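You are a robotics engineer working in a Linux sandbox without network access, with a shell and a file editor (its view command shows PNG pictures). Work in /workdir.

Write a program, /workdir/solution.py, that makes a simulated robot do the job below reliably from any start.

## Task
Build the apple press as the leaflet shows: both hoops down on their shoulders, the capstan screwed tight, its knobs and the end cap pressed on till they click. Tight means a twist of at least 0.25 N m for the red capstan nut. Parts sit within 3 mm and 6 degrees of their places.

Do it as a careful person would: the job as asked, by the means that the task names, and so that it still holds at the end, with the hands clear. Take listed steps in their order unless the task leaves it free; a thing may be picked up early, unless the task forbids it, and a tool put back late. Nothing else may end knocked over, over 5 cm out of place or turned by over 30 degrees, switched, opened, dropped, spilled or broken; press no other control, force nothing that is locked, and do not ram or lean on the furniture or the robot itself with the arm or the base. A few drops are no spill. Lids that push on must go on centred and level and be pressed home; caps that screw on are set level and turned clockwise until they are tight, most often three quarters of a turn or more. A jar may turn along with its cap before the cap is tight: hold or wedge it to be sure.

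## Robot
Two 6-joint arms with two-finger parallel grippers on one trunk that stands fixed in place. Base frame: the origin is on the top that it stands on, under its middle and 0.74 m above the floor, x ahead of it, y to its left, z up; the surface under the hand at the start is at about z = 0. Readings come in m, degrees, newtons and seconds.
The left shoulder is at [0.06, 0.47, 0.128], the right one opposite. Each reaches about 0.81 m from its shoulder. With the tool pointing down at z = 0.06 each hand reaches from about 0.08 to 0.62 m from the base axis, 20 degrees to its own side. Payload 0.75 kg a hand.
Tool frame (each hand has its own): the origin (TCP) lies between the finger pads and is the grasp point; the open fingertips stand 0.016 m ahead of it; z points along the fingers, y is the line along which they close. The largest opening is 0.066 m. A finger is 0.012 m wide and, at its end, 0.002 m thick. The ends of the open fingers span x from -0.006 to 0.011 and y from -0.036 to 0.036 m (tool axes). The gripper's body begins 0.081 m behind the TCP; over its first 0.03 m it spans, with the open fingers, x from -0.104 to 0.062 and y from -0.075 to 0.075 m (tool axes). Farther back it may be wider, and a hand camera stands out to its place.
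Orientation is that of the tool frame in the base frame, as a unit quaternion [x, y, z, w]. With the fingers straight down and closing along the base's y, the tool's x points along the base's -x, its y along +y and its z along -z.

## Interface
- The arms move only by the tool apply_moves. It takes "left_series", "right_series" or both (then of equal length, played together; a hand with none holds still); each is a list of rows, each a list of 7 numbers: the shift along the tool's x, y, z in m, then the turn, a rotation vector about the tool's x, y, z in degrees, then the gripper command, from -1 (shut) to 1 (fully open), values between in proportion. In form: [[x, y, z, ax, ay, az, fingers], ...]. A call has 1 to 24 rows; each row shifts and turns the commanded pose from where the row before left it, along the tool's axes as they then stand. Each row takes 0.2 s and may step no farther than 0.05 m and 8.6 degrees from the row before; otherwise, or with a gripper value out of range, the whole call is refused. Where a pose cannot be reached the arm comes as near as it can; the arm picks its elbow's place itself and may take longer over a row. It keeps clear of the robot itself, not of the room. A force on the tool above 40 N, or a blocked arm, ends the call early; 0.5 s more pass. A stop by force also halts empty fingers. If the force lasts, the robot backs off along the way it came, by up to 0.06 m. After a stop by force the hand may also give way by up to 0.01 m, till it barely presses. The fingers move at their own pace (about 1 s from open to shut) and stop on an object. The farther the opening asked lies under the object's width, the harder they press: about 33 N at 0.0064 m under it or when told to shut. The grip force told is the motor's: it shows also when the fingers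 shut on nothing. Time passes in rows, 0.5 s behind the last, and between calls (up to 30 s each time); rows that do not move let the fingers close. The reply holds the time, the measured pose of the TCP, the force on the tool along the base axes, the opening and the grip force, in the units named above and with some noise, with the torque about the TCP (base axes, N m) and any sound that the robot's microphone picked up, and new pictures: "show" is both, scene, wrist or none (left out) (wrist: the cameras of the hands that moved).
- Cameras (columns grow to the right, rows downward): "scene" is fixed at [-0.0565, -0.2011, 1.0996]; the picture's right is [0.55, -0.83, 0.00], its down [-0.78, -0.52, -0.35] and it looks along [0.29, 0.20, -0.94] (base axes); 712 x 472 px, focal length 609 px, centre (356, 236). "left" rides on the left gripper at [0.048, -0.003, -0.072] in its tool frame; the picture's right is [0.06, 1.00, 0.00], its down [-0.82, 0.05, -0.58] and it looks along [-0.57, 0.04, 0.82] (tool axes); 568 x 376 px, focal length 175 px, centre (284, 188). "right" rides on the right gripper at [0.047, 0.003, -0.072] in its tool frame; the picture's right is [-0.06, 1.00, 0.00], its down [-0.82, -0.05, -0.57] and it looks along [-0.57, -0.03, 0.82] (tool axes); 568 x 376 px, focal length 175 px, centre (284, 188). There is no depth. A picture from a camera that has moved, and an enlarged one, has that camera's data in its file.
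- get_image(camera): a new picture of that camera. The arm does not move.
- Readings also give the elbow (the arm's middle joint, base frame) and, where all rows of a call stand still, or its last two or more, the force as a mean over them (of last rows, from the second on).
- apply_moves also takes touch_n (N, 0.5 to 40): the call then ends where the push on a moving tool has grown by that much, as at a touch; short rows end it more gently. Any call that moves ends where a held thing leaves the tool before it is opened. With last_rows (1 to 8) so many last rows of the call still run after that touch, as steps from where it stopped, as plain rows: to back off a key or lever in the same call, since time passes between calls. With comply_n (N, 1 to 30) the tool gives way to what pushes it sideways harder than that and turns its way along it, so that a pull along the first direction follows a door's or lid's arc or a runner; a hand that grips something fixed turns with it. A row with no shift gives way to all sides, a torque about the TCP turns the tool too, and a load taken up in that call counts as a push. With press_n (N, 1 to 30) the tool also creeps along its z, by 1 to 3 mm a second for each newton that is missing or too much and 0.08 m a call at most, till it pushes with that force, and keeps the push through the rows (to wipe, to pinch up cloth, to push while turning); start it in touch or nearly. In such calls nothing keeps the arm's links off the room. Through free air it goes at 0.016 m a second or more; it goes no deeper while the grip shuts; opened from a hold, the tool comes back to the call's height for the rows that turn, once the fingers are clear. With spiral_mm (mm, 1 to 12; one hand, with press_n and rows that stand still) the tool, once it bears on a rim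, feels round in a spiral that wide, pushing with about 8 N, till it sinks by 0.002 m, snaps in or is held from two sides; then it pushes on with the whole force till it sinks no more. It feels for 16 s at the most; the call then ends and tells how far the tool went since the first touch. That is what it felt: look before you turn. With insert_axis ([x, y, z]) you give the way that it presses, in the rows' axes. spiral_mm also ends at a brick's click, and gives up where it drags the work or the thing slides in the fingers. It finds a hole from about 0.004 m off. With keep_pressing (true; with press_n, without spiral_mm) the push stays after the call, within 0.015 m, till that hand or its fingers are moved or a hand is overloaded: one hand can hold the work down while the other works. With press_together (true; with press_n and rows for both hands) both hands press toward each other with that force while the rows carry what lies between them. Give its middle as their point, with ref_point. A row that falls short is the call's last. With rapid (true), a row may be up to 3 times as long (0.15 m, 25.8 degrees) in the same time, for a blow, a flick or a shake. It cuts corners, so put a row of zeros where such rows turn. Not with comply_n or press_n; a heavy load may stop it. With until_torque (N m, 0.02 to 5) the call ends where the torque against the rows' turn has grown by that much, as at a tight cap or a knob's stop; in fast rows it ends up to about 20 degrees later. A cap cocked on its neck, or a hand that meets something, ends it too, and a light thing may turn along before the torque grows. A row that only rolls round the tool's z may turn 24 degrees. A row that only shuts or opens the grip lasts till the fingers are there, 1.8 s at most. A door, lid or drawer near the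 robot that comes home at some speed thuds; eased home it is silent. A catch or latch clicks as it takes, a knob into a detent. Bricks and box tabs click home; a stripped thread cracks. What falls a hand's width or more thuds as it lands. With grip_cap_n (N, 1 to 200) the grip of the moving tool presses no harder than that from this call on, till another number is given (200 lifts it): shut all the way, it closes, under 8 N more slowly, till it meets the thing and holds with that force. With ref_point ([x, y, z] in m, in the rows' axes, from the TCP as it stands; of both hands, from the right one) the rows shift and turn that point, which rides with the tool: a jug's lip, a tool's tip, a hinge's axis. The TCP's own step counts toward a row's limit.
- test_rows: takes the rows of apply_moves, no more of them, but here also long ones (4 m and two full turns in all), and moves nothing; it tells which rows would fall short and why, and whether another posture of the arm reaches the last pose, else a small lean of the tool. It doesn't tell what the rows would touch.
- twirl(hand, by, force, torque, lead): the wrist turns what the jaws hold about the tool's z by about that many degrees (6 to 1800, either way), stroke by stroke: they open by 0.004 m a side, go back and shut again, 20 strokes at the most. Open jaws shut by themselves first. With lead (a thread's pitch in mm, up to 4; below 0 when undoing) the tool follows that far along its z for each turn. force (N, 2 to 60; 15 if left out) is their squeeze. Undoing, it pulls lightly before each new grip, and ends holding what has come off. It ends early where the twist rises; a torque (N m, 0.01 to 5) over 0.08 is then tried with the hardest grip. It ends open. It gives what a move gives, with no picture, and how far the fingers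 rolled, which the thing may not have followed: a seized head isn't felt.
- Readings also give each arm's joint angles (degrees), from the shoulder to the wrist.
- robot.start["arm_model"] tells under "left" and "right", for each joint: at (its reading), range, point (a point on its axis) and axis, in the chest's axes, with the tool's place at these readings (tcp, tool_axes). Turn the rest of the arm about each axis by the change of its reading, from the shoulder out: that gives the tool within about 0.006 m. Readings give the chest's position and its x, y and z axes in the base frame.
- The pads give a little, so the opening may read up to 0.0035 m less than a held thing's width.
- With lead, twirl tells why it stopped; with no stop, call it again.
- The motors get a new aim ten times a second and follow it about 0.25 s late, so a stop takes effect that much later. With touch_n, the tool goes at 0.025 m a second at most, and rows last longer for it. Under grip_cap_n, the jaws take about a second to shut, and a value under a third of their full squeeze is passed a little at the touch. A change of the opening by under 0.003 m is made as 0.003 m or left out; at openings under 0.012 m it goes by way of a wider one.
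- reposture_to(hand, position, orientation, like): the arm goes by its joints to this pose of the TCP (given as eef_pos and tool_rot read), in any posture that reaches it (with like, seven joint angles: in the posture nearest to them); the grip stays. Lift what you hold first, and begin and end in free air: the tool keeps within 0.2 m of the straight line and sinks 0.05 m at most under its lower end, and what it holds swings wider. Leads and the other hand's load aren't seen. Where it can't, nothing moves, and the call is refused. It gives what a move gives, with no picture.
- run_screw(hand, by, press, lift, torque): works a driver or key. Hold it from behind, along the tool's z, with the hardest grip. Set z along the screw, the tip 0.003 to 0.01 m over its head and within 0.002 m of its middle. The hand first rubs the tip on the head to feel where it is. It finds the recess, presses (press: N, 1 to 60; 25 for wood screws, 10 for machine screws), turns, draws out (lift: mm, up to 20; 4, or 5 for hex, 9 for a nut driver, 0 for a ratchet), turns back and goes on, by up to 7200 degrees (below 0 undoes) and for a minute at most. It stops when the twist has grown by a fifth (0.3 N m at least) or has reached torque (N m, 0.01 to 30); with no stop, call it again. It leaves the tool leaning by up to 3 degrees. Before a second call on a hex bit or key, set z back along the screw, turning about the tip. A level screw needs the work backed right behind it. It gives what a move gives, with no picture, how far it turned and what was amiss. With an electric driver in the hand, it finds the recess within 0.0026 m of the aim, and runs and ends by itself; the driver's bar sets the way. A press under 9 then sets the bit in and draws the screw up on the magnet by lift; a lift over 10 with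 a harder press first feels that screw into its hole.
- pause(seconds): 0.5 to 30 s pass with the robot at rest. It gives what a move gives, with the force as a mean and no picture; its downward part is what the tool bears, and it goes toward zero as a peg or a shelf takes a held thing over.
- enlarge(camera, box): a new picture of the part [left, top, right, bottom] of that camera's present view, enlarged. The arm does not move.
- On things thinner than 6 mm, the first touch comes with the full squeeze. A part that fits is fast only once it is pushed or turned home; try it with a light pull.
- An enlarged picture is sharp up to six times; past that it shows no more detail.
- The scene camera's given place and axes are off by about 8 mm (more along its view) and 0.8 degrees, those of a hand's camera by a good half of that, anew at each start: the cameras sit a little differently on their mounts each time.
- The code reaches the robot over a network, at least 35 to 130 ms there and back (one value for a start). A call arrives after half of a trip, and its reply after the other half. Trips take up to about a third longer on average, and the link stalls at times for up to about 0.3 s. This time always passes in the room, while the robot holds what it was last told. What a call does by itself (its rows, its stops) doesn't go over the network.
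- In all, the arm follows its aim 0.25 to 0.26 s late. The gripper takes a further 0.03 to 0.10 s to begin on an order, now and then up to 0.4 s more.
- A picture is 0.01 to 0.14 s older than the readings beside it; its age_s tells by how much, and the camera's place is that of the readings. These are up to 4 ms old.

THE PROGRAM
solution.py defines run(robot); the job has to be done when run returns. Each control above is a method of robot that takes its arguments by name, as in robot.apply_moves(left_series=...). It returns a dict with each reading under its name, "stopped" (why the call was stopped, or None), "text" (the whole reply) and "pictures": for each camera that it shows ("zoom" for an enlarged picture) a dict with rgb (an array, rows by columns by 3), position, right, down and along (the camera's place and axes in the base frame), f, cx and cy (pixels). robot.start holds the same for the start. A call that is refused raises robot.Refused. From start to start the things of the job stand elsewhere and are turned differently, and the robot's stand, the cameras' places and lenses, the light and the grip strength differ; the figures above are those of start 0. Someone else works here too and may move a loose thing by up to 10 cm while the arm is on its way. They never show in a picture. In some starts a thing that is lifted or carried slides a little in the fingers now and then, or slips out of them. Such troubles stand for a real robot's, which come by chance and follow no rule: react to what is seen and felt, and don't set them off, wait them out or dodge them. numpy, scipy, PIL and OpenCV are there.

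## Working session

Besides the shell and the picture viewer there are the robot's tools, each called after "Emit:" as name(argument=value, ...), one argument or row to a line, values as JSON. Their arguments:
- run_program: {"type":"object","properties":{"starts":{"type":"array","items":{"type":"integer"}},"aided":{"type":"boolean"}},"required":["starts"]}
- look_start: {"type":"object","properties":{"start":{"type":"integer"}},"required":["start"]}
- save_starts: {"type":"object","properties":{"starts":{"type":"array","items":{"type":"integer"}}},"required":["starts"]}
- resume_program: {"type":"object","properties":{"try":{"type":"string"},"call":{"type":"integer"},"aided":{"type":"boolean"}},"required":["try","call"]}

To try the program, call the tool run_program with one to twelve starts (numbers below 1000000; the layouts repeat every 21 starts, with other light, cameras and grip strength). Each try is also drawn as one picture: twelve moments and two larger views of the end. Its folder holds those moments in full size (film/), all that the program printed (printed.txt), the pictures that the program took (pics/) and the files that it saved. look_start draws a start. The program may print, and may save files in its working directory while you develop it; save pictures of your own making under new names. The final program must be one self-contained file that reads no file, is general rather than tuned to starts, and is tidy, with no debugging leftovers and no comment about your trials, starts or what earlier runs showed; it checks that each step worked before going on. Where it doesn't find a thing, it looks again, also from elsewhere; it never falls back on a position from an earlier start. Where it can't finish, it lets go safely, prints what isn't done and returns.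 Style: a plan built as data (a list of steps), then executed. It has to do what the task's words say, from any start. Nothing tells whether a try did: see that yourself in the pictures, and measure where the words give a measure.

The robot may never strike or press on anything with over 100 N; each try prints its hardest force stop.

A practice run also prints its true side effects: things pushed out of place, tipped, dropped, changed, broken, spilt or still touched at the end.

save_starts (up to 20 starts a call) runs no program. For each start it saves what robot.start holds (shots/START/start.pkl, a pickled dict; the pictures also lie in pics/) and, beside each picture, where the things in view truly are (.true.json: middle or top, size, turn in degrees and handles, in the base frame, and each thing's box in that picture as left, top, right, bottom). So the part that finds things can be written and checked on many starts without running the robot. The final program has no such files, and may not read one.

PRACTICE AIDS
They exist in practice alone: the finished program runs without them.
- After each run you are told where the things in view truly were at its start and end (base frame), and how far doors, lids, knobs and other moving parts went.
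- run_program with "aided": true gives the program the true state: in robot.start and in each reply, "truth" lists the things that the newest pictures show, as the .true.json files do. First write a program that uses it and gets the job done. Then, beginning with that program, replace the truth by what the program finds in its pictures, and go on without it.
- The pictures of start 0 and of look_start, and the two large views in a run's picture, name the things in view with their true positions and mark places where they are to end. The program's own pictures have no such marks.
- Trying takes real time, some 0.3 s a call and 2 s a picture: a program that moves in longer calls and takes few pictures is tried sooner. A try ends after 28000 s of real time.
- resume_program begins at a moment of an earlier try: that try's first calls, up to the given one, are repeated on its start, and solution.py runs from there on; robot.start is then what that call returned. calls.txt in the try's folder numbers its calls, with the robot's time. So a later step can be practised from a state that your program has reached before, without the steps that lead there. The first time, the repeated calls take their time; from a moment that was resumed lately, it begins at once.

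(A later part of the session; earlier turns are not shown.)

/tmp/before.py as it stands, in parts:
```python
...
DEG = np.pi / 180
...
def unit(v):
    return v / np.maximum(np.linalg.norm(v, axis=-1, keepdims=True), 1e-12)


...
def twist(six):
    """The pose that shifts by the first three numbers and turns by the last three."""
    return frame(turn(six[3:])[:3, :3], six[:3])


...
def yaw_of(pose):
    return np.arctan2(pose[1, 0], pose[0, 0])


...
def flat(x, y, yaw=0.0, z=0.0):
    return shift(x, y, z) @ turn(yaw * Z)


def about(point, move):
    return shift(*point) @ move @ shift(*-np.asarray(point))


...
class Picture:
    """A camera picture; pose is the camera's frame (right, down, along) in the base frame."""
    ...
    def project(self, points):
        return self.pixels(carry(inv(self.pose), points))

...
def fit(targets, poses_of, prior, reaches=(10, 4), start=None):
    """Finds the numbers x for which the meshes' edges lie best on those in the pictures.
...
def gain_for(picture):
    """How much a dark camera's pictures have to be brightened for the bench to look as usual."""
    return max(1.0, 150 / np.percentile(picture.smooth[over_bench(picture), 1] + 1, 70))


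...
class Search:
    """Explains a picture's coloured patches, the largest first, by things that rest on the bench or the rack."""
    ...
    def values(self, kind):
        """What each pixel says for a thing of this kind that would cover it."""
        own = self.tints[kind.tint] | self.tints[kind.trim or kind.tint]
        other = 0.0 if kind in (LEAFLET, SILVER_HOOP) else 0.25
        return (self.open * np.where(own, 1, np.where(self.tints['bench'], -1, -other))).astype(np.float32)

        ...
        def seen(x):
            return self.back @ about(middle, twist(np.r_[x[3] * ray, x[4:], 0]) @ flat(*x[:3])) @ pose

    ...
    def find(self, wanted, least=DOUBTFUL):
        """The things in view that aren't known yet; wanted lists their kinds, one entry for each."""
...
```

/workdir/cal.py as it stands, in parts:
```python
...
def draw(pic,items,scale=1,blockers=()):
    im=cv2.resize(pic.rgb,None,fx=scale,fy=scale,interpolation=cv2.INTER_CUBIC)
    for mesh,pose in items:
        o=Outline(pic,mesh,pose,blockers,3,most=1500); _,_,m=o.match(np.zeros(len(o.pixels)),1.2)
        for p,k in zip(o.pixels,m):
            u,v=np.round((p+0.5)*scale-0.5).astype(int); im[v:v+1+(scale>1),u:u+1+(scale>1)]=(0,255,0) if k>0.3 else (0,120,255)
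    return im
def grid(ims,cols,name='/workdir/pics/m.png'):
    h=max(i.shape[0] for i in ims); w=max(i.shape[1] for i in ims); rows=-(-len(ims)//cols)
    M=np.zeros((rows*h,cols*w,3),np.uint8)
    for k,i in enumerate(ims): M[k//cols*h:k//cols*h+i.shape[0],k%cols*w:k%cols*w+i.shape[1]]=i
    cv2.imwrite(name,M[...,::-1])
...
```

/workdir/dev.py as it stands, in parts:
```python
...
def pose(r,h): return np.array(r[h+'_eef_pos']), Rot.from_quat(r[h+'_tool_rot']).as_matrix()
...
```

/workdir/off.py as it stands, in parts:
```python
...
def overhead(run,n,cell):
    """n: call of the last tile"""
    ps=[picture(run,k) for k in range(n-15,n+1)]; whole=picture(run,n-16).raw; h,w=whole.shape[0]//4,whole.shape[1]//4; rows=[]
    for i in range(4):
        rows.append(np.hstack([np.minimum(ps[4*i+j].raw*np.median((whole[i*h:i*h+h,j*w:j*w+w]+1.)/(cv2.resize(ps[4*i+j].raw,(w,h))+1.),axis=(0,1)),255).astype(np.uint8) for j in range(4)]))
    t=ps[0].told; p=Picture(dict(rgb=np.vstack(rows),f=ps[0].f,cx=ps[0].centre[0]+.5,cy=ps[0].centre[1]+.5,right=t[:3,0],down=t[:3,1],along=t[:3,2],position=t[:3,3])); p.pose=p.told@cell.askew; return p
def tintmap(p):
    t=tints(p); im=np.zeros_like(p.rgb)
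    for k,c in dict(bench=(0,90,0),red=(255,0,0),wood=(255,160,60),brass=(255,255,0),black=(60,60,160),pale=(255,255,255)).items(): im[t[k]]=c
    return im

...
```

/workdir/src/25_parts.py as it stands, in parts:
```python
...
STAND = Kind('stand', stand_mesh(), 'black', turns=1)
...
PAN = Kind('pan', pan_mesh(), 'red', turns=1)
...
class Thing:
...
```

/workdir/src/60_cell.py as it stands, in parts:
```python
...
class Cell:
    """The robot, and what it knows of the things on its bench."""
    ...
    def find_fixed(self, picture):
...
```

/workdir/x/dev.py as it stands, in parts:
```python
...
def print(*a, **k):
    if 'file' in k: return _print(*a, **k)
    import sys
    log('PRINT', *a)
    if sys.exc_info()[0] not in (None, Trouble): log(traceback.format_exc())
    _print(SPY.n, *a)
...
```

Emit:
run_program(
  starts=[94,95,96,97,98,99,100,101,102,103,104,105],
)

```text
start 94: the program ran to its end; ended at 1716 s after 984 calls; force stops 0; side effects: none; picture: runs/058_start94/film.png
truly, at the start (base frame, m): red press pan middle [0.406, 0.067, 0.086], turned -99.0 degrees; oak stave middle [0.098, 0.321, 0.049], turned 61.0 degrees; oak stave middle [0.304, 0.477, 0.049], turned 88.0 degrees; oak stave middle [0.18, 0.148, 0.049], turned -51.0 degrees; oak stave middle [0.242, 0.423, 0.057], turned -79.0 degrees; oak stave middle [0.242, 0.023, 0.049], turned -130.0 degrees; oak stave middle [0.243, 0.17, 0.049], turned 97.0 degrees; oak stave middle [0.239, 0.102, 0.049], turned -60.0 degrees; steel drain plate middle [0.113, 0.005, 0.009], turned -74.0 degrees; black hoop middle [0.184, -0.304, 0.009], turned -147.0 degrees; silver hoop middle [0.388, 0.305, 0.007], turned -90.0 degrees; wooden press plate middle [0.459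, -0.272, 0.014], turned 121.0 degrees; round beech block middle [0.398, -0.099, 0.014], turned -37.0 degrees; round beech block middle [0.505, 0.262, 0.014], turned -87.0 degrees; brass thrust washer middle [0.197, -0.041, 0.005], turned 178.0 degrees; red capstan nut middle [0.33, -0.225, 0.016], turned -86.0 degrees
truly, at the end (base frame, m): red press pan middle [0.406, 0.067, 0.086], turned -100.0 degrees; oak stave middle [0.371, 0.033, 0.075], turned 125.0 degrees; oak stave middle [0.407, 0.011, 0.075], turned 170.0 degrees; oak stave middle [0.384, 0.11, 0.075], turned 35.0 degrees; oak stave middle [0.461, 0.097, 0.075], turned -55.0 degrees; oak stave middle [0.47, 0.056, 0.075], turned -100.0 degrees; oak stave middle [0.448, 0.02, 0.075], turned -146.0 degrees; oak stave middle [0.362, 0.074, 0.075], turned 80.0 degrees; oak stave middle [0.425, 0.119, 0.075], turned -10.0 degrees; steel drain plate middle [0.416, 0.065, 0.035], turned -9.0 degrees; black hoop middle [0.417, 0.066, 0.067], turned 138.0 degrees; silver hoop middle [0.416, 0.064, 0.107], turned -143.0 degrees; wooden press plate middle [0.416, 0.064, 0.058], turned 63.0 degrees; round beech block middle [0.416, 0.065, 0.114], turned -66.0 degrees; round beech block middle [0.416, 0.065, 0.086], turned -140.0 degrees; brass thrust washer middle [0.417, 0.065, 0.132], turned -144.0 degrees
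The press is built.

start 95: the program ran to its end; ended at 1728 s after 945 calls; force stops 0; side effects: none; picture: runs/058_start95/film.png
truly, at the start (base frame, m): red press pan middle [0.345, 0.01, 0.086], turned -90.0 degrees; oak stave middle [0.051, 0.348, 0.049], turned 52.0 degrees; oak stave middle [0.106, 0.013, 0.049], turned 108.0 degrees; oak stave middle [0.143, -0.094, 0.049], turned -8.0 degrees; oak stave middle [0.043, 0.14, 0.049], turned 101.0 degrees; oak stave middle [0.16, 0.206, 0.049], turned 160.0 degrees; oak stave middle [0.509, 0.069, 0.049], turned 52.0 degrees; oak stave middle [0.442, 0.268, 0.049], turned -74.0 degrees; oak stave middle [0.167, -0.029, 0.049], turned -116.0 degrees; steel drain plate middle [0.225, -0.164, 0.009], turned -82.0 degrees; black hoop middle [0.309, -0.311, 0.009], turned -76.0 degrees; silver hoop middle [0.488, 0.389, 0.007], turned -165.0 degrees; wooden press plate middle [0.344, -0.155, 0.014], turned -88.0 degrees; round beech block middle [0.402, 0.161, 0.014], turned 169.0 degrees; round beech block middle [0.45, -0.154, 0.014], turned 167.0 degrees; brass thrust washer middle [0.485, -0.023, 0.005], turned 115.0 degrees
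truly, at the end (base frame, m): red press pan middle [0.345, 0.01, 0.086], turned -90.0 degrees; oak stave middle [0.394, 0.049, 0.075], turned -45.0 degrees; oak stave middle [0.3, 0.01, 0.075], turned 90.0 degrees; oak stave middle [0.355, -0.046, 0.075], turned 180.0 degrees; oak stave middle [0.316, 0.049, 0.075], turned 45.0 degrees; oak stave middle [0.41, 0.009, 0.075], turned -89.0 degrees; oak stave middle [0.316, -0.029, 0.075], turned 135.0 degrees; oak stave middle [0.355, 0.065, 0.075], turned 0.0 degrees; oak stave middle [0.394, -0.029, 0.075], turned -135.0 degrees; steel drain plate middle [0.355, 0.01, 0.035], turned -38.0 degrees; black hoop middle [0.356, 0.01, 0.067], turned -107.0 degrees; silver hoop middle [0.354, 0.01, 0.107], turned 165.0 degrees; wooden press plate middle [0.355, 0.01, 0.058], turned -118.0 degrees; round beech block middle [0.354, 0.01, 0.114], turned -177.0 degrees; round beech block middle [0.355, 0.01, 0.086], turned -160.0 degrees; brass thrust washer middle [0.356, 0.01, 0.132], turned 67.0 degrees
The press is built.

start 96: the program ran to its end; ended at 39 s after 55 calls; force stops 0; side effects: none; picture: runs/058_start96/film.png
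truly, at the start (base frame, m): red press pan middle [0.326, -0.038, 0.086], turned -89.0 degrees; oak stave middle [0.377, 0.16, 0.049], turned 147.0 degrees; oak stave middle [0.202, 0.324, 0.049], turned -86.0 degrees; oak stave middle [0.157, 0.137, 0.049], turned -92.0 degrees; oak stave middle [0.094, 0.146, 0.049], turned 93.0 degrees; oak stave middle [0.443, 0.195, 0.049], turned 115.0 degrees; oak stave middle [0.511, -0.007, 0.049], turned 132.0 degrees; oak stave middle [0.134, 0.281, 0.049], turned -100.0 degrees; oak stave middle [0.074, -0.048, 0.049], turned -115.0 degrees; steel drain plate middle [0.218, -0.238, 0.009], turned -76.0 degrees; black hoop middle [0.257, -0.455, 0.009], turned -103.0 degrees; silver hoop middle [0.402, 0.298, 0.007], turned -83.0 degrees; wooden press plate middle [0.348, -0.224, 0.014], turned 80.0 degrees; round beech block middle [0.483, -0.11, 0.014], turned 63.0 degrees; round beech block middle [0.48, 0.12, 0.014], turned 30.0 degrees; brass thrust washer middle [0.495, -0.217, 0.005], turned 175.0 degrees
truly, at the end (base frame, m): red press pan middle [0.326, -0.038, 0.086], turned -89.0 degrees; oak stave middle [0.377, 0.16, 0.049], turned 147.0 degrees; oak stave middle [0.202, 0.324, 0.049], turned -86.0 degrees; oak stave middle [0.157, 0.137, 0.049], turned -92.0 degrees; oak stave middle [0.094, 0.146, 0.049], turned 93.0 degrees; oak stave middle [0.443, 0.195, 0.049], turned 115.0 degrees; oak stave middle [0.511, -0.007, 0.049], turned 132.0 degrees; oak stave middle [0.134, 0.281, 0.049], turned -100.0 degrees; oak stave middle [0.074, -0.048, 0.049], turned -115.0 degrees; steel drain plate middle [0.218, -0.238, 0.009], turned -76.0 degrees; black hoop middle [0.257, -0.455, 0.009], turned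 -103.0 degrees; silver hoop middle [0.402, 0.298, 0.007], turned -83.0 degrees; wooden press plate middle [0.348, -0.224, 0.014], turned 80.0 degrees; round beech block middle [0.483, -0.11, 0.014], turned 63.0 degrees; round beech block middle [0.48, 0.12, 0.014], turned 30.0 degrees; brass thrust washer middle [0.495, -0.217, 0.005], turned 175.0 degrees
the pan was not found
Not done: drain plate, stave 1, stave 2, stave 3, stave 4, stave 5, stave 6, stave 7, stave 8, black hoop, silver hoop, press plate, lower block, upper block, washer, capstan, first knob, second knob, end cap.

start 97: the program ran to its end; ended at 1608 s after 878 calls; force stops 0; side effects: none; picture: runs/058_start97/film.png
truly, at the start (base frame, m): red press pan middle [0.368, 0.047, 0.086], turned -95.0 degrees; oak stave middle [0.084, 0.222, 0.049], turned 84.0 degrees; oak stave middle [0.129, 0.209, 0.049], turned 18.0 degrees; oak stave middle [0.274, 0.446, 0.049], turned -120.0 degrees; oak stave middle [0.121, 0.156, 0.049], turned -73.0 degrees; oak stave middle [0.545, 0.339, 0.049], turned -147.0 degrees; oak stave middle [0.153, 0.265, 0.049], turned 30.0 degrees; oak stave middle [0.393, 0.484, 0.049], turned 63.0 degrees; oak stave middle [0.106, 0.334, 0.049], turned -105.0 degrees; steel drain plate middle [0.115, -0.092, 0.009], turned 55.0 degrees; black hoop middle [0.11, -0.239, 0.009], turned 95.0 degrees; silver hoop middle [0.406, 0.355, 0.007], turned -93.0 degrees; wooden press plate middle [0.321, -0.178, 0.014], turned -88.0 degrees; round beech block middle [0.365, 0.205, 0.014], turned -47.0 degrees; round beech block middle [0.455, 0.21, 0.014], turned -76.0 degrees; brass thrust washer middle [0.511, 0.034, 0.005], turned 178.0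 degrees
truly, at the end (base frame, m): red press pan middle [0.368, 0.047, 0.086], turned -95.0 degrees; oak stave middle [0.373, -0.008, 0.075], turned 174.0 degrees; oak stave middle [0.336, 0.011, 0.075], turned 130.0 degrees; oak stave middle [0.323, 0.051, 0.075], turned 85.0 degrees; oak stave middle [0.413, 0.004, 0.075], turned -141.0 degrees; oak stave middle [0.343, 0.089, 0.075], turned 39.0 degrees; oak stave middle [0.434, 0.041, 0.075], turned -96.0 degrees; oak stave middle [0.384, 0.101, 0.075], turned -6.0 degrees; oak stave middle [0.421, 0.082, 0.075], turned -50.0 degrees; steel drain plate middle [0.379, 0.047, 0.035], turned 124.0 degrees; black hoop middle [0.378, 0.048, 0.067], turned 30.0 degrees; silver hoop middle [0.378, 0.046, 0.107], turned -144.0 degrees; wooden press plate middle [0.378, 0.046, 0.058], turned -1.0 degrees; round beech block middle [0.379, 0.046, 0.114], turned -96.0 degrees; round beech block middle [0.379, 0.047, 0.086], turned -127.0 degrees; brass thrust washer middle [0.378, 0.046, 0.132], turned -94.0 degrees
The press is built.

start 98: the program ran to its end; ended at 1433 s after 798 calls; force stops 0; side effects: none; picture: runs/058_start98/film.png
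truly, at the start (base frame, m): red press pan middle [0.332, 0.082, 0.086], turned -90.0 degrees; oak stave middle [0.155, 0.335, 0.049], turned -50.0 degrees; oak stave middle [0.192, 0.142, 0.049], turned -18.0 degrees; oak stave middle [0.382, 0.229, 0.049], turned -6.0 degrees; oak stave middle [0.146, -0.055, 0.049], turned 1.0 degrees; oak stave middle [0.09, 0.164, 0.049], turned 54.0 degrees; oak stave middle [0.295, 0.512, 0.049], turned 178.0 degrees; oak stave middle [0.147, 0.186, 0.049], turned 85.0 degrees; oak stave middle [0.068, 0.221, 0.049], turned 68.0 degrees; steel drain plate middle [0.243, -0.079, 0.009], turned -96.0 degrees; black hoop middle [0.284, -0.255, 0.009], turned -8.0 degrees; silver hoop middle [0.555, 0.381, 0.007], turned 94.0 degrees; wooden press plate middle [0.361, -0.102, 0.014], turned -86.0 degrees; round beech block middle [0.497, 0.033, 0.014], turned -38.0 degrees; round beech block middle [0.471, 0.248, 0.014], turned 31.0 degrees; brass thrust washer middle [0.475, -0.103, 0.005], turned 174.0 degrees
truly, at the end (base frame, m): red press pan middle [0.332, 0.082, 0.086], turned -90.0 degrees; oak stave middle [0.381, 0.122, 0.075], turned -45.0 degrees; oak stave middle [0.342, 0.138, 0.075], turned 0.0 degrees; oak stave middle [0.382, 0.043, 0.075], turned -135.0 degrees; oak stave middle [0.398, 0.083, 0.075], turned -90.0 degrees; oak stave middle [0.303, 0.121, 0.075], turned 45.0 degrees; oak stave middle [0.343, 0.027, 0.075], turned 180.0 degrees; oak stave middle [0.287, 0.082, 0.075], turned 90.0 degrees; oak stave middle [0.303, 0.043, 0.075], turned 135.0 degrees; steel drain plate middle [0.342, 0.082, 0.035], turned -65.0 degrees; black hoop middle [0.343, 0.083, 0.067], turned 69.0 degrees; silver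 hoop middle [0.342, 0.082, 0.107], turned 83.0 degrees; wooden press plate middle [0.343, 0.083, 0.058], turned -101.0 degrees; round beech block middle [0.341, 0.083, 0.114], turned -38.0 degrees; round beech block middle [0.342, 0.082, 0.086], turned -13.0 degrees; brass thrust washer middle [0.342, 0.082, 0.132], turned -120.0 degrees
stave 3: the stave slipped out of the fingers
The press is built.

start 99: the program ran to its end; ended at 1423 s after 764 calls; force stops 0; side effects: none; picture: runs/058_start99/film.png
truly, at the start (base frame, m): red press pan middle [0.345, 0.06, 0.086], turned -90.0 degrees; oak stave middle [0.136, 0.302, 0.049], turned -163.0 degrees; oak stave middle [0.42, 0.202, 0.049], turned 177.0 degrees; oak stave middle [0.044, 0.265, 0.049], turned -164.0 degrees; oak stave middle [0.125, 0.161, 0.049], turned -80.0 degrees; oak stave middle [0.435, 0.365, 0.049], turned -119.0 degrees; oak stave middle [0.414, 0.31, 0.049], turned 145.0 degrees; oak stave middle [0.508, 0.095, 0.049], turned -136.0 degrees; oak stave middle [0.186, 0.449, 0.049], turned 123.0 degrees; steel drain plate middle [0.133, -0.123, 0.009], turned 8.0 degrees; black hoop middle [0.213, -0.271, 0.009], turned -173.0 degrees; silver hoop middle [0.389, 0.503, 0.007], turned 23.0 degrees; wooden press plate middle [0.34, -0.119, 0.014], turned 124.0 degrees; round beech block middle [0.2, 0.114, 0.014], turned -1.0 degrees; round beech block middle [0.488, 0.186, 0.014], turned 87.0 degrees; brass thrust washer middle [0.492, -0.034, 0.005], turned 41.0 degrees
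truly, at the end (base frame, m): red press pan middle [0.345, 0.06, 0.086], turned -90.0 degrees; oak stave middle [0.411, 0.06, 0.075], turned -90.0 degrees; oak stave middle [0.316, 0.099, 0.075], turned 45.0 degrees; oak stave middle [0.355, 0.115, 0.075], turned 0.0 degrees; oak stave middle [0.394, 0.021, 0.075], turned -135.0 degrees; oak stave middle [0.355, 0.004, 0.075], turned 180.0 degrees; oak stave middle [0.3, 0.06, 0.075], turned 90.0 degrees; oak stave middle [0.316, 0.021, 0.075], turned 135.0 degrees; oak stave middle [0.394, 0.099, 0.075], turned -45.0 degrees; steel drain plate middle [0.355, 0.06, 0.035], turned 49.0 degrees; black hoop middle [0.355, 0.06, 0.067], turned 143.0 degrees; silver hoop middle [0.355, 0.059, 0.107], turned -38.0 degrees; wooden press plate middle [0.354, 0.06, 0.058], turned 120.0 degrees; round beech block middle [0.355, 0.06, 0.114], turned 29.0 degrees; round beech block middle [0.355, 0.059, 0.086], turned 40.0 degrees; brass thrust washer middle [0.355, 0.061, 0.132], turned 40.0 degrees
The press is built.

start 100: the program ran to its end; ended at 1723 s after 970 calls; force stops 0; side effects: none; picture: runs/058_start100/film.png
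truly, at the start (base frame, m): red press pan middle [0.345, 0.01, 0.086], turned -90.0 degrees; oak stave middle [0.201, 0.025, 0.049], turned 47.0 degrees; oak stave middle [0.2, -0.031, 0.049], turned 94.0 degrees; oak stave middle [0.356, 0.219, 0.049], turned 70.0 degrees; oak stave middle [0.219, 0.17, 0.057], turned -90.0 degrees; oak stave middle [0.051, 0.132, 0.049], turned -60.0 degrees; oak stave middle [0.255, 0.413, 0.049], turned -171.0 degrees; oak stave middle [0.581, 0.261, 0.049], turned 12.0 degrees; oak stave middle [0.418, 0.141, 0.049], turned -129.0 degrees; steel drain plate middle [0.306, -0.195, 0.009], turned -66.0 degrees; black hoop middle [0.313, -0.349, 0.009], turned -176.0 degrees; silver hoop middle [0.383, 0.427, 0.007], turned -179.0 degrees; wooden press plate middle [0.502, -0.248, 0.014], turned -90.0 degrees; round beech block middle [0.507, 0.08, 0.014], turned -9.0 degrees; round beech block middle [0.424, 0.229, 0.014], turned -103.0 degrees; brass thrust washer middle [0.466, -0.148, 0.005], turned 148.0 degrees
truly, at the end (base frame, m): red press pan middle [0.345, 0.01, 0.086], turned -91.0 degrees; oak stave middle [0.3, 0.011, 0.075], turned 89.0 degrees; oak stave middle [0.317, 0.05, 0.075], turned 44.0 degrees; oak stave middle [0.394, 0.049, 0.075], turned -46.0 degrees; oak stave middle [0.354, -0.046, 0.075], turned 179.0 degrees; oak stave middle [0.394, -0.03, 0.075], turned -136.0 degrees; oak stave middle [0.315, -0.029, 0.075], turned 134.0 degrees; oak stave middle [0.356, 0.065, 0.075], turned -1.0 degrees; oak stave middle [0.41, 0.009, 0.075], turned -91.0 degrees; steel drain plate middle [0.356, 0.01, 0.035], turned -49.0 degrees; black hoop middle [0.356, 0.01, 0.067], turned 171.0 degrees;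 silver hoop middle [0.354, 0.01, 0.107], turned 88.0 degrees; wooden press plate middle [0.355, 0.01, 0.058], turned -28.0 degrees; round beech block middle [0.355, 0.01, 0.086], turned -31.0 degrees; round beech block middle [0.354, 0.01, 0.114], turned -152.0 degrees; brass thrust washer middle [0.355, 0.009, 0.132], turned 161.0 degrees
capstan: a place is out of reach
The press is built.

start 101: the program ran to its end; ended at 1511 s after 799 calls; force stops 0; side effects: none; picture: runs/058_start101/film.png
truly, at the start (base frame, m): red press pan middle [0.334, -0.037, 0.086], turned -94.0 degrees; oak stave middle [0.424, 0.278, 0.049], turned 57.0 degrees; oak stave middle [0.364, 0.262, 0.049], turned -141.0 degrees; oak stave middle [0.481, 0.339, 0.049], turned 101.0 degrees; oak stave middle [0.145, 0.282, 0.049], turned 10.0 degrees; oak stave middle [0.096, 0.138, 0.049], turned 28.0 degrees; oak stave middle [0.089, 0.057, 0.049], turned -169.0 degrees; oak stave middle [0.148, 0.135, 0.049], turned 72.0 degrees; oak stave middle [0.478, -0.111, 0.049], turned 24.0 degrees; steel drain plate middle [0.095, -0.225, 0.009], turned -100.0 degrees; black hoop middle [0.26, -0.365, 0.009], turned 17.0 degrees; silver hoop middle [0.474, 0.178, 0.007], turned 92.0 degrees; wooden press plate middle [0.346, -0.204, 0.014], turned -69.0 degrees; round beech block middle [0.362, 0.154, 0.014], turned -74.0 degrees; round beech block middle [0.5, 0.033, 0.014], turned -108.0 degrees; brass thrust washer middle [0.444, -0.338, 0.005], turned 51.0 degrees
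truly, at the end (base frame, m): red press pan middle [0.334, -0.037, 0.086], turned -94.0 degrees; oak stave middle [0.4, -0.041, 0.075], turned -94.0 degrees; oak stave middle [0.386, -0.001, 0.075], turned -49.0 degrees; oak stave middle [0.289, -0.033, 0.075], turned 86.0 degrees; oak stave middle [0.348, 0.018, 0.075], turned -4.0 degrees; oak stave middle [0.302, -0.073, 0.075], turned 131.0 degrees; oak stave middle [0.34, -0.092, 0.075], turned 176.0 degrees; oak stave middle [0.308, 0.005, 0.075], turned 41.0 degrees; oak stave middle [0.381, -0.079, 0.075], turned -139.0 degrees; steel drain plate middle [0.344, -0.038, 0.035], turned -176.0 degrees; black hoop middle [0.344, -0.038, 0.067], turned -15.0 degrees; silver hoop middle [0.345, -0.037, 0.107], turned 109.0 degrees; wooden press plate middle [0.345, -0.037, 0.058], turned -21.0 degrees; round beech block middle [0.345, -0.037, 0.114], turned -139.0 degrees; round beech block middle [0.345, -0.038, 0.086], turned -81.0 degrees; brass thrust washer middle [0.345, -0.038, 0.132], turned 106.0 degrees
The press is built.

start 102: the program ran to its end; ended at 1635 s after 908 calls; force stops 0; side effects: none; picture: runs/058_start102/film.png
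truly, at the start (base frame, m): red press pan middle [0.347, -0.057, 0.086], turned -89.0 degrees; oak stave middle [0.377, 0.34, 0.049], turned -153.0 degrees; oak stave middle [0.472, 0.069, 0.049], turned 16.0 degrees; oak stave middle [0.179, -0.079, 0.049], turned 173.0 degrees; oak stave middle [0.073, 0.107, 0.049], turned 77.0 degrees; oak stave middle [0.109, 0.016, 0.049], turned -161.0 degrees; oak stave middle [0.201, 0.052, 0.049], turned -150.0 degrees; oak stave middle [0.166, 0.342, 0.049], turned -26.0 degrees; oak stave middle [0.148, 0.2, 0.049], turned -177.0 degrees; steel drain plate middle [0.271, -0.272, 0.009], turned 125.0 degrees; black hoop middle [0.302, -0.459, 0.009], turned 178.0 degrees; silver hoop middle [0.403, 0.22, 0.007], turned -84.0 degrees; wooden press plate middle [0.48, -0.219, 0.014], turned 102.0 degrees; round beech block middle [0.616, 0.222, 0.014], turned 91.0 degrees; round beech block middle [0.537, 0.201, 0.014], turned -59.0 degrees; brass thrust washer middle [0.385, -0.228, 0.005], turned -138.0 degrees
truly, at the end (base frame, m): red press pan middle [0.347, -0.056, 0.086], turned -89.0 degrees; oak stave middle [0.319, -0.018, 0.075], turned 46.0 degrees; oak stave middle [0.319, -0.096, 0.075], turned 136.0 degrees; oak stave middle [0.413, -0.055, 0.075], turned -89.0 degrees; oak stave middle [0.357, -0.002, 0.075], turned 1.0 degrees; oak stave middle [0.397, -0.094, 0.075], turned -134.0 degrees; oak stave middle [0.358, -0.111, 0.075], turned -179.0 degrees; oak stave middle [0.395, -0.017, 0.075], turned -44.0 degrees; oak stave middle [0.303, -0.057, 0.075], turned 91.0 degrees; steel drain plate middle [0.357, -0.056, 0.035], turned -171.0 degrees; black hoop middle [0.359, -0.057, 0.067], turned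 -180.0 degrees; silver hoop middle [0.357, -0.055, 0.106], turned -35.0 degrees; wooden press plate middle [0.358, -0.056, 0.058], turned 81.0 degrees; round beech block middle [0.358, -0.056, 0.086], turned 32.0 degrees; round beech block middle [0.357, -0.056, 0.114], turned -102.0 degrees; brass thrust washer middle [0.358, -0.056, 0.132], turned -83.0 degrees
end cap: the pan does not show where it was
The press is built.

start 103: the program ran to its end; ended at 1473 s after 814 calls; force stops 0; side effects: none; picture: runs/058_start103/film.png
truly, at the start (base frame, m): red press pan middle [0.342, -0.041, 0.086], turned -90.0 degrees; oak stave middle [0.139, 0.041, 0.049], turned 29.0 degrees; oak stave middle [0.389, 0.126, 0.049], turned 155.0 degrees; oak stave middle [0.114, -0.005, 0.049], turned 4.0 degrees; oak stave middle [0.501, -0.049, 0.049], turned 130.0 degrees; oak stave middle [0.334, 0.096, 0.049], turned -25.0 degrees; oak stave middle [0.132, 0.181, 0.049], turned -1.0 degrees; oak stave middle [0.311, 0.341, 0.049], turned 113.0 degrees; oak stave middle [0.195, 0.372, 0.049], turned -150.0 degrees; steel drain plate middle [0.232, -0.214, 0.009], turned -72.0 degrees; black hoop middle [0.235, -0.37, 0.009], turned -101.0 degrees; silver hoop middle [0.461, 0.371, 0.007], turned -149.0 degrees; wooden press plate middle [0.351, -0.224, 0.014], turned -106.0 degrees; round beech block middle [0.452, 0.21, 0.014], turned -36.0 degrees; round beech block middle [0.515, 0.032, 0.014], turned 4.0 degrees; brass thrust washer middle [0.095, -0.163, 0.005], turned -145.0 degrees
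truly, at the end (base frame, m): red press pan middle [0.342, -0.04, 0.086], turned -90.0 degrees; oak stave middle [0.391, -0.08, 0.075], turned -136.0 degrees; oak stave middle [0.313, -0.001, 0.075], turned 45.0 degrees; oak stave middle [0.352, -0.096, 0.075], turned 180.0 degrees; oak stave middle [0.392, -0.002, 0.075], turned -45.0 degrees; oak stave middle [0.352, 0.015, 0.075], turned 0.0 degrees; oak stave middle [0.408, -0.041, 0.075], turned -90.0 degrees; oak stave middle [0.297, -0.04, 0.075], turned 91.0 degrees; oak stave middle [0.313, -0.079, 0.075], turned 135.0 degrees; steel drain plate middle [0.352, -0.041, 0.035], turned -43.0 degrees; black hoop middle [0.352, -0.041, 0.067], turned -130.0 degrees; silver hoop middle [0.352, -0.039, 0.107], turned -136.0 degrees; wooden press plate middle [0.352, -0.04, 0.058], turned -47.0 degrees; round beech block middle [0.353, -0.041, 0.114], turned -6.0 degrees; round beech block middle [0.352, -0.04, 0.086], turned 1.0 degrees; brass thrust washer middle [0.352, -0.04, 0.132], turned 146.0 degrees
The press is built.

start 104: the program ran to its end; ended at 1685 s after 937 calls; force stops 0; side effects: none; picture: runs/058_start104/film.png
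truly, at the start (base frame, m): red press pan middle [0.399, -0.035, 0.086], turned -98.0 degrees; oak stave middle [0.105, 0.149, 0.049], turned -176.0 degrees; oak stave middle [0.189, -0.005, 0.049], turned -65.0 degrees; oak stave middle [0.241, -0.05, 0.049], turned -105.0 degrees; oak stave middle [0.21, 0.061, 0.049], turned -144.0 degrees; oak stave middle [0.244, 0.004, 0.049], turned 100.0 degrees; oak stave middle [0.499, 0.205, 0.049], turned 48.0 degrees; oak stave middle [0.105, 0.315, 0.049], turned -62.0 degrees; oak stave middle [0.157, 0.115, 0.049], turned 92.0 degrees; steel drain plate middle [0.198, -0.166, 0.009], turned -82.0 degrees; black hoop middle [0.309, -0.444, 0.009], turned 170.0 degrees; silver hoop middle [0.515, 0.323, 0.007], turned -6.0 degrees; wooden press plate middle [0.356, -0.246, 0.014], turned -62.0 degrees; round beech block middle [0.359, 0.112, 0.014], turned -81.0 degrees; round beech block middle [0.46, 0.142, 0.014], turned -77.0 degrees; brass thrust washer middle [0.48, -0.268, 0.005], turned -146.0 degrees
truly, at the end (base frame, m): red press pan middle [0.399, -0.035, 0.086], turned -98.0 degrees; oak stave middle [0.365, -0.07, 0.075], turned 127.0 degrees; oak stave middle [0.464, -0.044, 0.075], turned -99.0 degrees; oak stave middle [0.443, -0.081, 0.075], turned -143.0 degrees; oak stave middle [0.402, -0.091, 0.075], turned 172.0 degrees; oak stave middle [0.355, -0.028, 0.075], turned 82.0 degrees; oak stave middle [0.417, 0.018, 0.075], turned -8.0 degrees; oak stave middle [0.454, -0.003, 0.075], turned -53.0 degrees; oak stave middle [0.376, 0.008, 0.075], turned 37.0 degrees; steel drain plate middle [0.409, -0.036, 0.035], turned -72.0 degrees; black hoop middle [0.409, -0.037, 0.067], turned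 150.0 degrees; silver hoop middle [0.41, -0.036, 0.107], turned 15.0 degrees; wooden press plate middle [0.409, -0.037, 0.058], turned -107.0 degrees; round beech block middle [0.41, -0.036, 0.114], turned -73.0 degrees; round beech block middle [0.409, -0.036, 0.086], turned -72.0 degrees; brass thrust washer middle [0.409, -0.037, 0.132], turned -93.0 degrees
The press is built.

start 105: the program ran to its end; ended at 1545 s after 850 calls; force stops 0; side effects: none; picture: runs/058_start105/film.png
truly, at the start (base frame, m): red press pan middle [0.336, -0.022, 0.086], turned -89.0 degrees; oak stave middle [0.291, 0.377, 0.049], turned -13.0 degrees; oak stave middle [0.496, 0.286, 0.049], turned 32.0 degrees; oak stave middle [0.088, 0.23, 0.049], turned -15.0 degrees; oak stave middle [0.067, 0.296, 0.049], turned -106.0 degrees; oak stave middle [0.506, 0.059, 0.049], turned -46.0 degrees; oak stave middle [0.443, 0.221, 0.049], turned 20.0 degrees; oak stave middle [0.437, 0.367, 0.049], turned -173.0 degrees; oak stave middle [0.089, 0.177, 0.049], turned 21.0 degrees; steel drain plate middle [0.392, -0.188, 0.009], turned -73.0 degrees; black hoop middle [0.193, -0.344, 0.009], turned -8.0 degrees; silver hoop middle [0.601, 0.279, 0.007], turned 1.0 degrees; wooden press plate middle [0.164, 0.034, 0.014], turned -90.0 degrees; round beech block middle [0.399, 0.153, 0.014], turned -130.0 degrees; round beech block middle [0.52, 0.153, 0.014], turned 174.0 degrees; brass thrust washer middle [0.316, -0.403, 0.005], turned -103.0 degrees
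truly, at the end (base frame, m): red press pan middle [0.336, -0.022, 0.086], turned -89.0 degrees; oak stave middle [0.386, -0.061, 0.075], turned -134.0 degrees; oak stave middle [0.403, -0.022, 0.075], turned -90.0 degrees; oak stave middle [0.291, -0.023, 0.075], turned 91.0 degrees; oak stave middle [0.386, 0.018, 0.075], turned -44.0 degrees; oak stave middle [0.346, 0.033, 0.075], turned 1.0 degrees; oak stave middle [0.308, -0.061, 0.075], turned 136.0 degrees; oak stave middle [0.307, 0.017, 0.075], turned 46.0 degrees; oak stave middle [0.347, -0.077, 0.075], turned -179.0 degrees; steel drain plate middle [0.347, -0.023, 0.035], turned -12.0 degrees; black hoop middle [0.346, -0.022, 0.067], turned -52.0 degrees; silver hoop middle [0.347, -0.021, 0.107], turned 16.0 degrees; wooden press plate middle [0.348, -0.022, 0.058], turned -120.0 degrees; round beech block middle [0.347, -0.022, 0.114], turned -160.0 degrees; round beech block middle [0.347, -0.022, 0.086], turned 125.0 degrees; brass thrust washer middle [0.347, -0.022, 0.132], turned -120.0 degrees
The press is built.
```

```bash
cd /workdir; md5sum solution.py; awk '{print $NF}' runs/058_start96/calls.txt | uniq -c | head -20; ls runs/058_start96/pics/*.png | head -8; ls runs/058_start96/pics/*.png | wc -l
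python3 - <<'EOF'
import cv2,glob,numpy as np
fs=sorted(x for x in glob.glob('runs/058_start96/pics/*scene.png'))
print(fs)
ims=[cv2.imread(f) for f in fs[:2]]
print([i.reshape(-1,3).mean(0) for i in ims])
cv2.imwrite('/tmp/s96.png',np.hstack(ims))
EOF
```

```text
9e1cd6f3f59e8394933a70f49612690e  solution.py
      1 reposture_to
      1 apply_moves
      1 reposture_to
      1 apply_moves
      1 get_image
     16 enlarge
      1 get_image
     16 enlarge
      1 get_image
     16 enlarge
runs/058_start96/pics/000_left.png
runs/058_start96/pics/000_right.png
runs/058_start96/pics/000_scene.png
runs/058_start96/pics/006_scene.png
runs/058_start96/pics/007_zoom.png
runs/058_start96/pics/008_zoom.png
runs/058_start96/pics/009_zoom.png
runs/058_start96/pics/010_zoom.png
54
['runs/058_start96/pics/000_scene.png', 'runs/058_start96/pics/006_scene.png', 'runs/058_start96/pics/023_scene.png', 'runs/058_start96/pics/040_scene.png']
[array([ 94.11448117, 114.90984753, 137.09263414]), array([ 95.2467655 , 115.98652042, 137.31210127])]
```

View /tmp/s96.png

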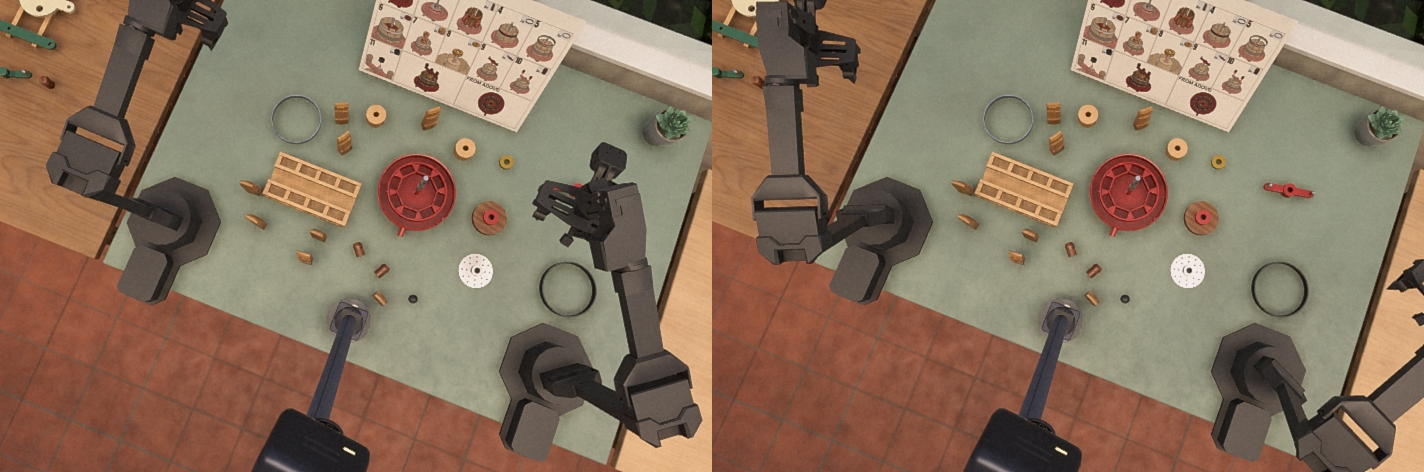

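```bash
cd /workdir && cat > t_pan.py <<'EOF'
from off import *
import sys
def first_overhead(run,k=0):
    fs=sorted(glob.glob(f'runs/{run}/pics/*.png'),key=lambda x:int(x.split('/')[-1].split('_')[0]))
    def load(f):
        d=json.load(open(f[:-4]+'.json')); d['rgb']=cv2.imread(f)[...,::-1].copy(); return d
    i=[j for j,f in enumerate(fs) if f.endswith('scene.png') and '/000_' not in f][k]
    it=iter(fs[i:])
    class R:
        def get_image(s,**k): return {'pictures':{'scene':load(next(it))}}
        def enlarge(s,**k): return {'pictures':{'zoom':load(next(it))}}
    cell=Cell.__new__(Cell); cell.robot=R(); cell.askew=np.eye(4); cell.gain=gain_for(Picture(load(f'runs/{run}/pics/000_scene.png')))
    cell.bench=Thing(STAND,np.eye(4)); cell.fixed,cell.built,cell.loose,cell.pan=[cell.bench],[],[],None
    return cell,cell.overhead()
if __name__=='__main__':
    cell,p=first_overhead('058_start96'); print('gain',cell.gain,p.size,p.f)
    J=Search.judge; seen=[]
    def judge(s,kind,pose):
        r=J(s,kind,pose)
        if kind is PAN and len(seen)<14: seen.append(r); print('  judge',(pose[:2,3]*1000).round(),round(yaw_of(pose)/DEG),'->',round(r[0],3),r[1],(r[2][:2,3]*1000).round(),round(yaw_of(r[2])/DEG))
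        return r
    Search.judge=judge
    cell.find_fixed(p); print(cell.pan,[(t.kind.name,round(t.rating,2),t.middle) for t in cell.fixed])
    best=max(seen,key=lambda r:r[0])
    c=p.project(best[2][:3,3]).astype(int); sl=np.s_[c[1]-330:c[1]+330,c[0]-330:c[0]+330]
    grid([draw(p,[(PAN.mesh,inv(p.pose)@best[2])])[sl],tintmap(p)[sl]],2,'/tmp/pan.png')
EOF
python3 t_pan.py
```

```text
gain 1.0 [2848 1888] 2008.2
  judge [352.  -5.] 0 -> 0.335 16391.5 [352.  -5.] 1
  judge [352.  -5.] -15 -> 0.3 16136.5 [352.  -4.] -13
  judge [352.  -4.] 90 -> 0.333 16123.0 [352.  -5.] 90
  judge [352.  -5.] 60 -> 0.305 16097.0 [353.  -4.] 58
  judge [352.  -5.] 30 -> 0.301 16115.5 [352.  -4.] 32
  judge [352.  -5.] 15 -> 0.307 16117.25 [352.  -4.] 13
  judge [352.  -5.] 0 -> 0.335 16391.5 [352.  -5.] 1
  judge [352.  -5.] -75 -> 0.307 16135.0 [353.  -4.] -78
  judge [352.  -5.] -15 -> 0.3 16136.5 [352.  -4.] -13
  judge [352.  -5.] -105 -> 0.29 16128.0 [353.  -4.] -101
  judge [353.  -4.] -60 -> 0.293 16107.0 [353.  -4.] -57
  judge [353.  -5.] -45 -> 0.317 16119.25 [352.  -5.] -45
  judge [352.  -5.] 0 -> 0.335 16391.5 [352.  -5.] 1
  judge [352.  -4.] 150 -> 0.302 16123.75 [353.  -4.] 149
None [('stand', 1.0, array([-0.03,  0.  ,  0.36])), ('leaflet', np.float64(0.43), array([0.67, 0.02, 0.13])), ('rack', np.float64(0.49), array([0.28, 0.22, 0.01]))]
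```

View /tmp/pan.png

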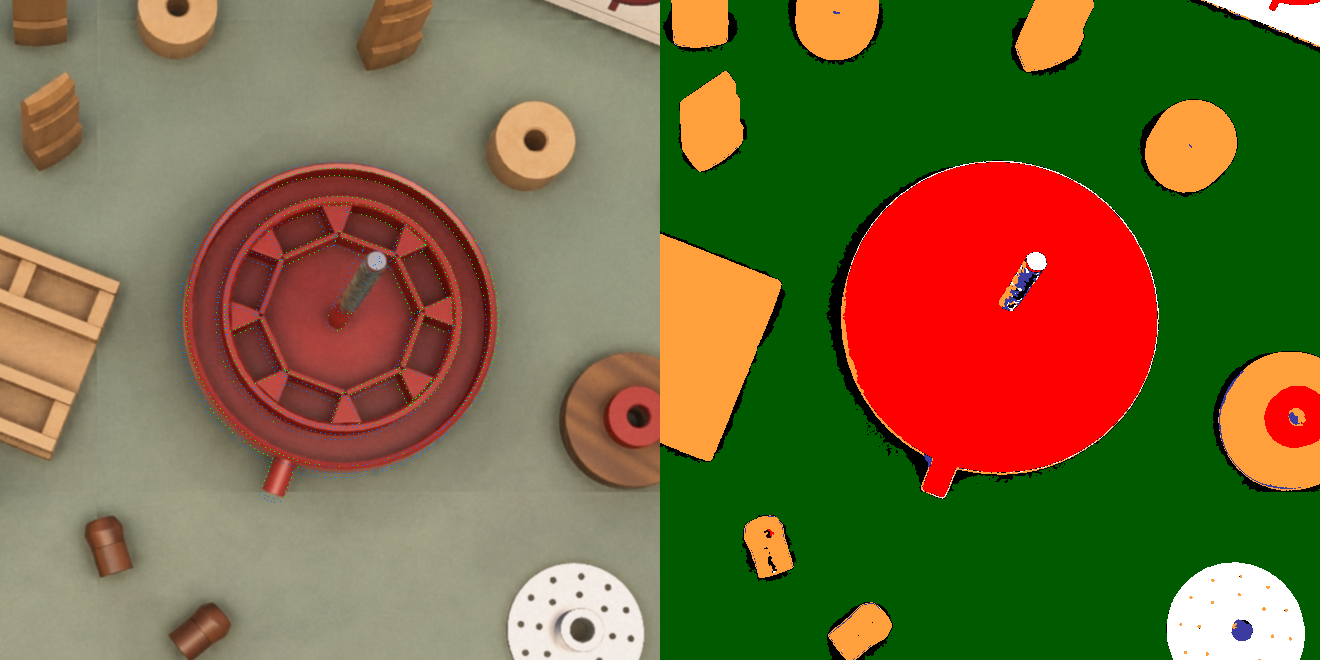

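```bash
cd /workdir && cat > t_pan2.py <<'EOF'
from t_pan import *
from multiprocessing import Pool
def one(run):
    try: cell,p=first_overhead(run)
    except Exception as e: return f'{run} skip'
    out=[run]
    for doubt in (1e-4,0.01):
        p.doubt=doubt
        f=Search(p,[cell.bench]).find([PAN],0.2)
        out+=[f'{f[0].rating:.2f} {yaw_of(f[0].pose)/DEG:.0f} {f[1].rating if len(f)>1 else 0:.2f}' if f else '0 0 0']
    if f:
        m=f[0].middle; ray=unit(m-p.pose[:3,3])
        r=fit([(p,PAN.mesh,[])],lambda x:[inv(p.pose)@about(m,twist(np.r_[x[3]*ray,x[4:],0])@flat(*x[:3]))@f[0].pose],[.006,.006,.3,.02,.02,.02],(16,8,4))
        out+=[f'depth {r.x[3]*1000:.0f}']
    return ' '.join(out)
runs={}
for d in sorted(glob.glob('runs/03[6]_*')+glob.glob('runs/04[01]_*')+glob.glob('runs/05[35678]_*')): runs[d.split('start')[1]]=d.split('/')[1]
with Pool(2) as P:
    for l in P.imap(one,list(runs.values())): print(l,flush=True)
EOF
timeout 570 python3 t_pan2.py > /tmp/pan2.txt; wc -l /tmp/pan2.txt; grep -c skip /tmp/pan2.txt; echo "run | fixed height: rating yaw rival | free height: rating yaw rival"; grep -v skip /tmp/pan2.txt | sort -k2,2 -g | head -12; echo; grep -v skip /tmp/pan2.txt | sort -k5,5 -g | head -4; echo odd yaw or rival:; awk '$3>20||$3<-20||$6>20||$6<-20||$4>0||$7>0' /tmp/pan2.txt | grep -v skip | head
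```

```text
90 /tmp/pan2.txt
0
run | fixed height: rating yaw rival | free height: rating yaw rival
058_start96 0.33 1 0.00 0.69 0 0.00 depth 23
053_start54 0.37 1 0.00 0.71 1 0.00 depth -26
036_start19 0.38 -1 0.00 0.73 0 0.00 depth -26
058_start101 0.38 87 0.00 0.76 -3 0.00 depth 19
057_start86 0.39 -0 0.00 0.74 -0 0.00 depth 21
058_start98 0.39 1 0.00 0.74 1 0.00 depth 19
056_start78 0.40 0 0.00 0.74 0 0.00 depth 19
041_start46 0.41 -0 0.00 0.72 -0 0.00 depth -22
053_start51 0.42 2 0.00 0.73 2 0.00 depth -21
055_start70 0.42 -2 0.00 0.75 -2 0.00 depth 19
058_start100 0.42 -0 0.00 0.72 -0 0.00 depth 11
055_start66 0.44 3 0.00 0.71 3 0.00 depth 14

040_start21 0.57 1 0.00 0.68 0 0.00 depth -4
040_start35 0.70 -0 0.00 0.69 -0 0.00 depth -0
041_start43 0.48 -0 0.00 0.69 -0 0.00 depth 10
056_start84 0.55 1 0.00 0.69 0 0.00 depth -7
odd yaw or rival:
040_start29 0.72 3 0.00 0.71 48 0.00 depth -0
041_start45 0.47 93 0.00 0.72 3 0.00 depth -11
055_start69 0.51 180 0.00 0.75 0 0.00 depth -13
055_start73 0.49 80 0.00 0.73 -9 0.00 depth -14
056_start75 0.69 1 0.00 0.71 -89 0.00 depth -2
056_start85 0.66 135 0.00 0.69 0 0.00 depth -1
058_start101 0.38 87 0.00 0.76 -3 0.00 depth 19
058_start105 0.61 -0 0.00 0.69 -135 0.00 depth -5
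058_start97 0.46 -5 0.00 0.73 -139 0.00 depth -12
```

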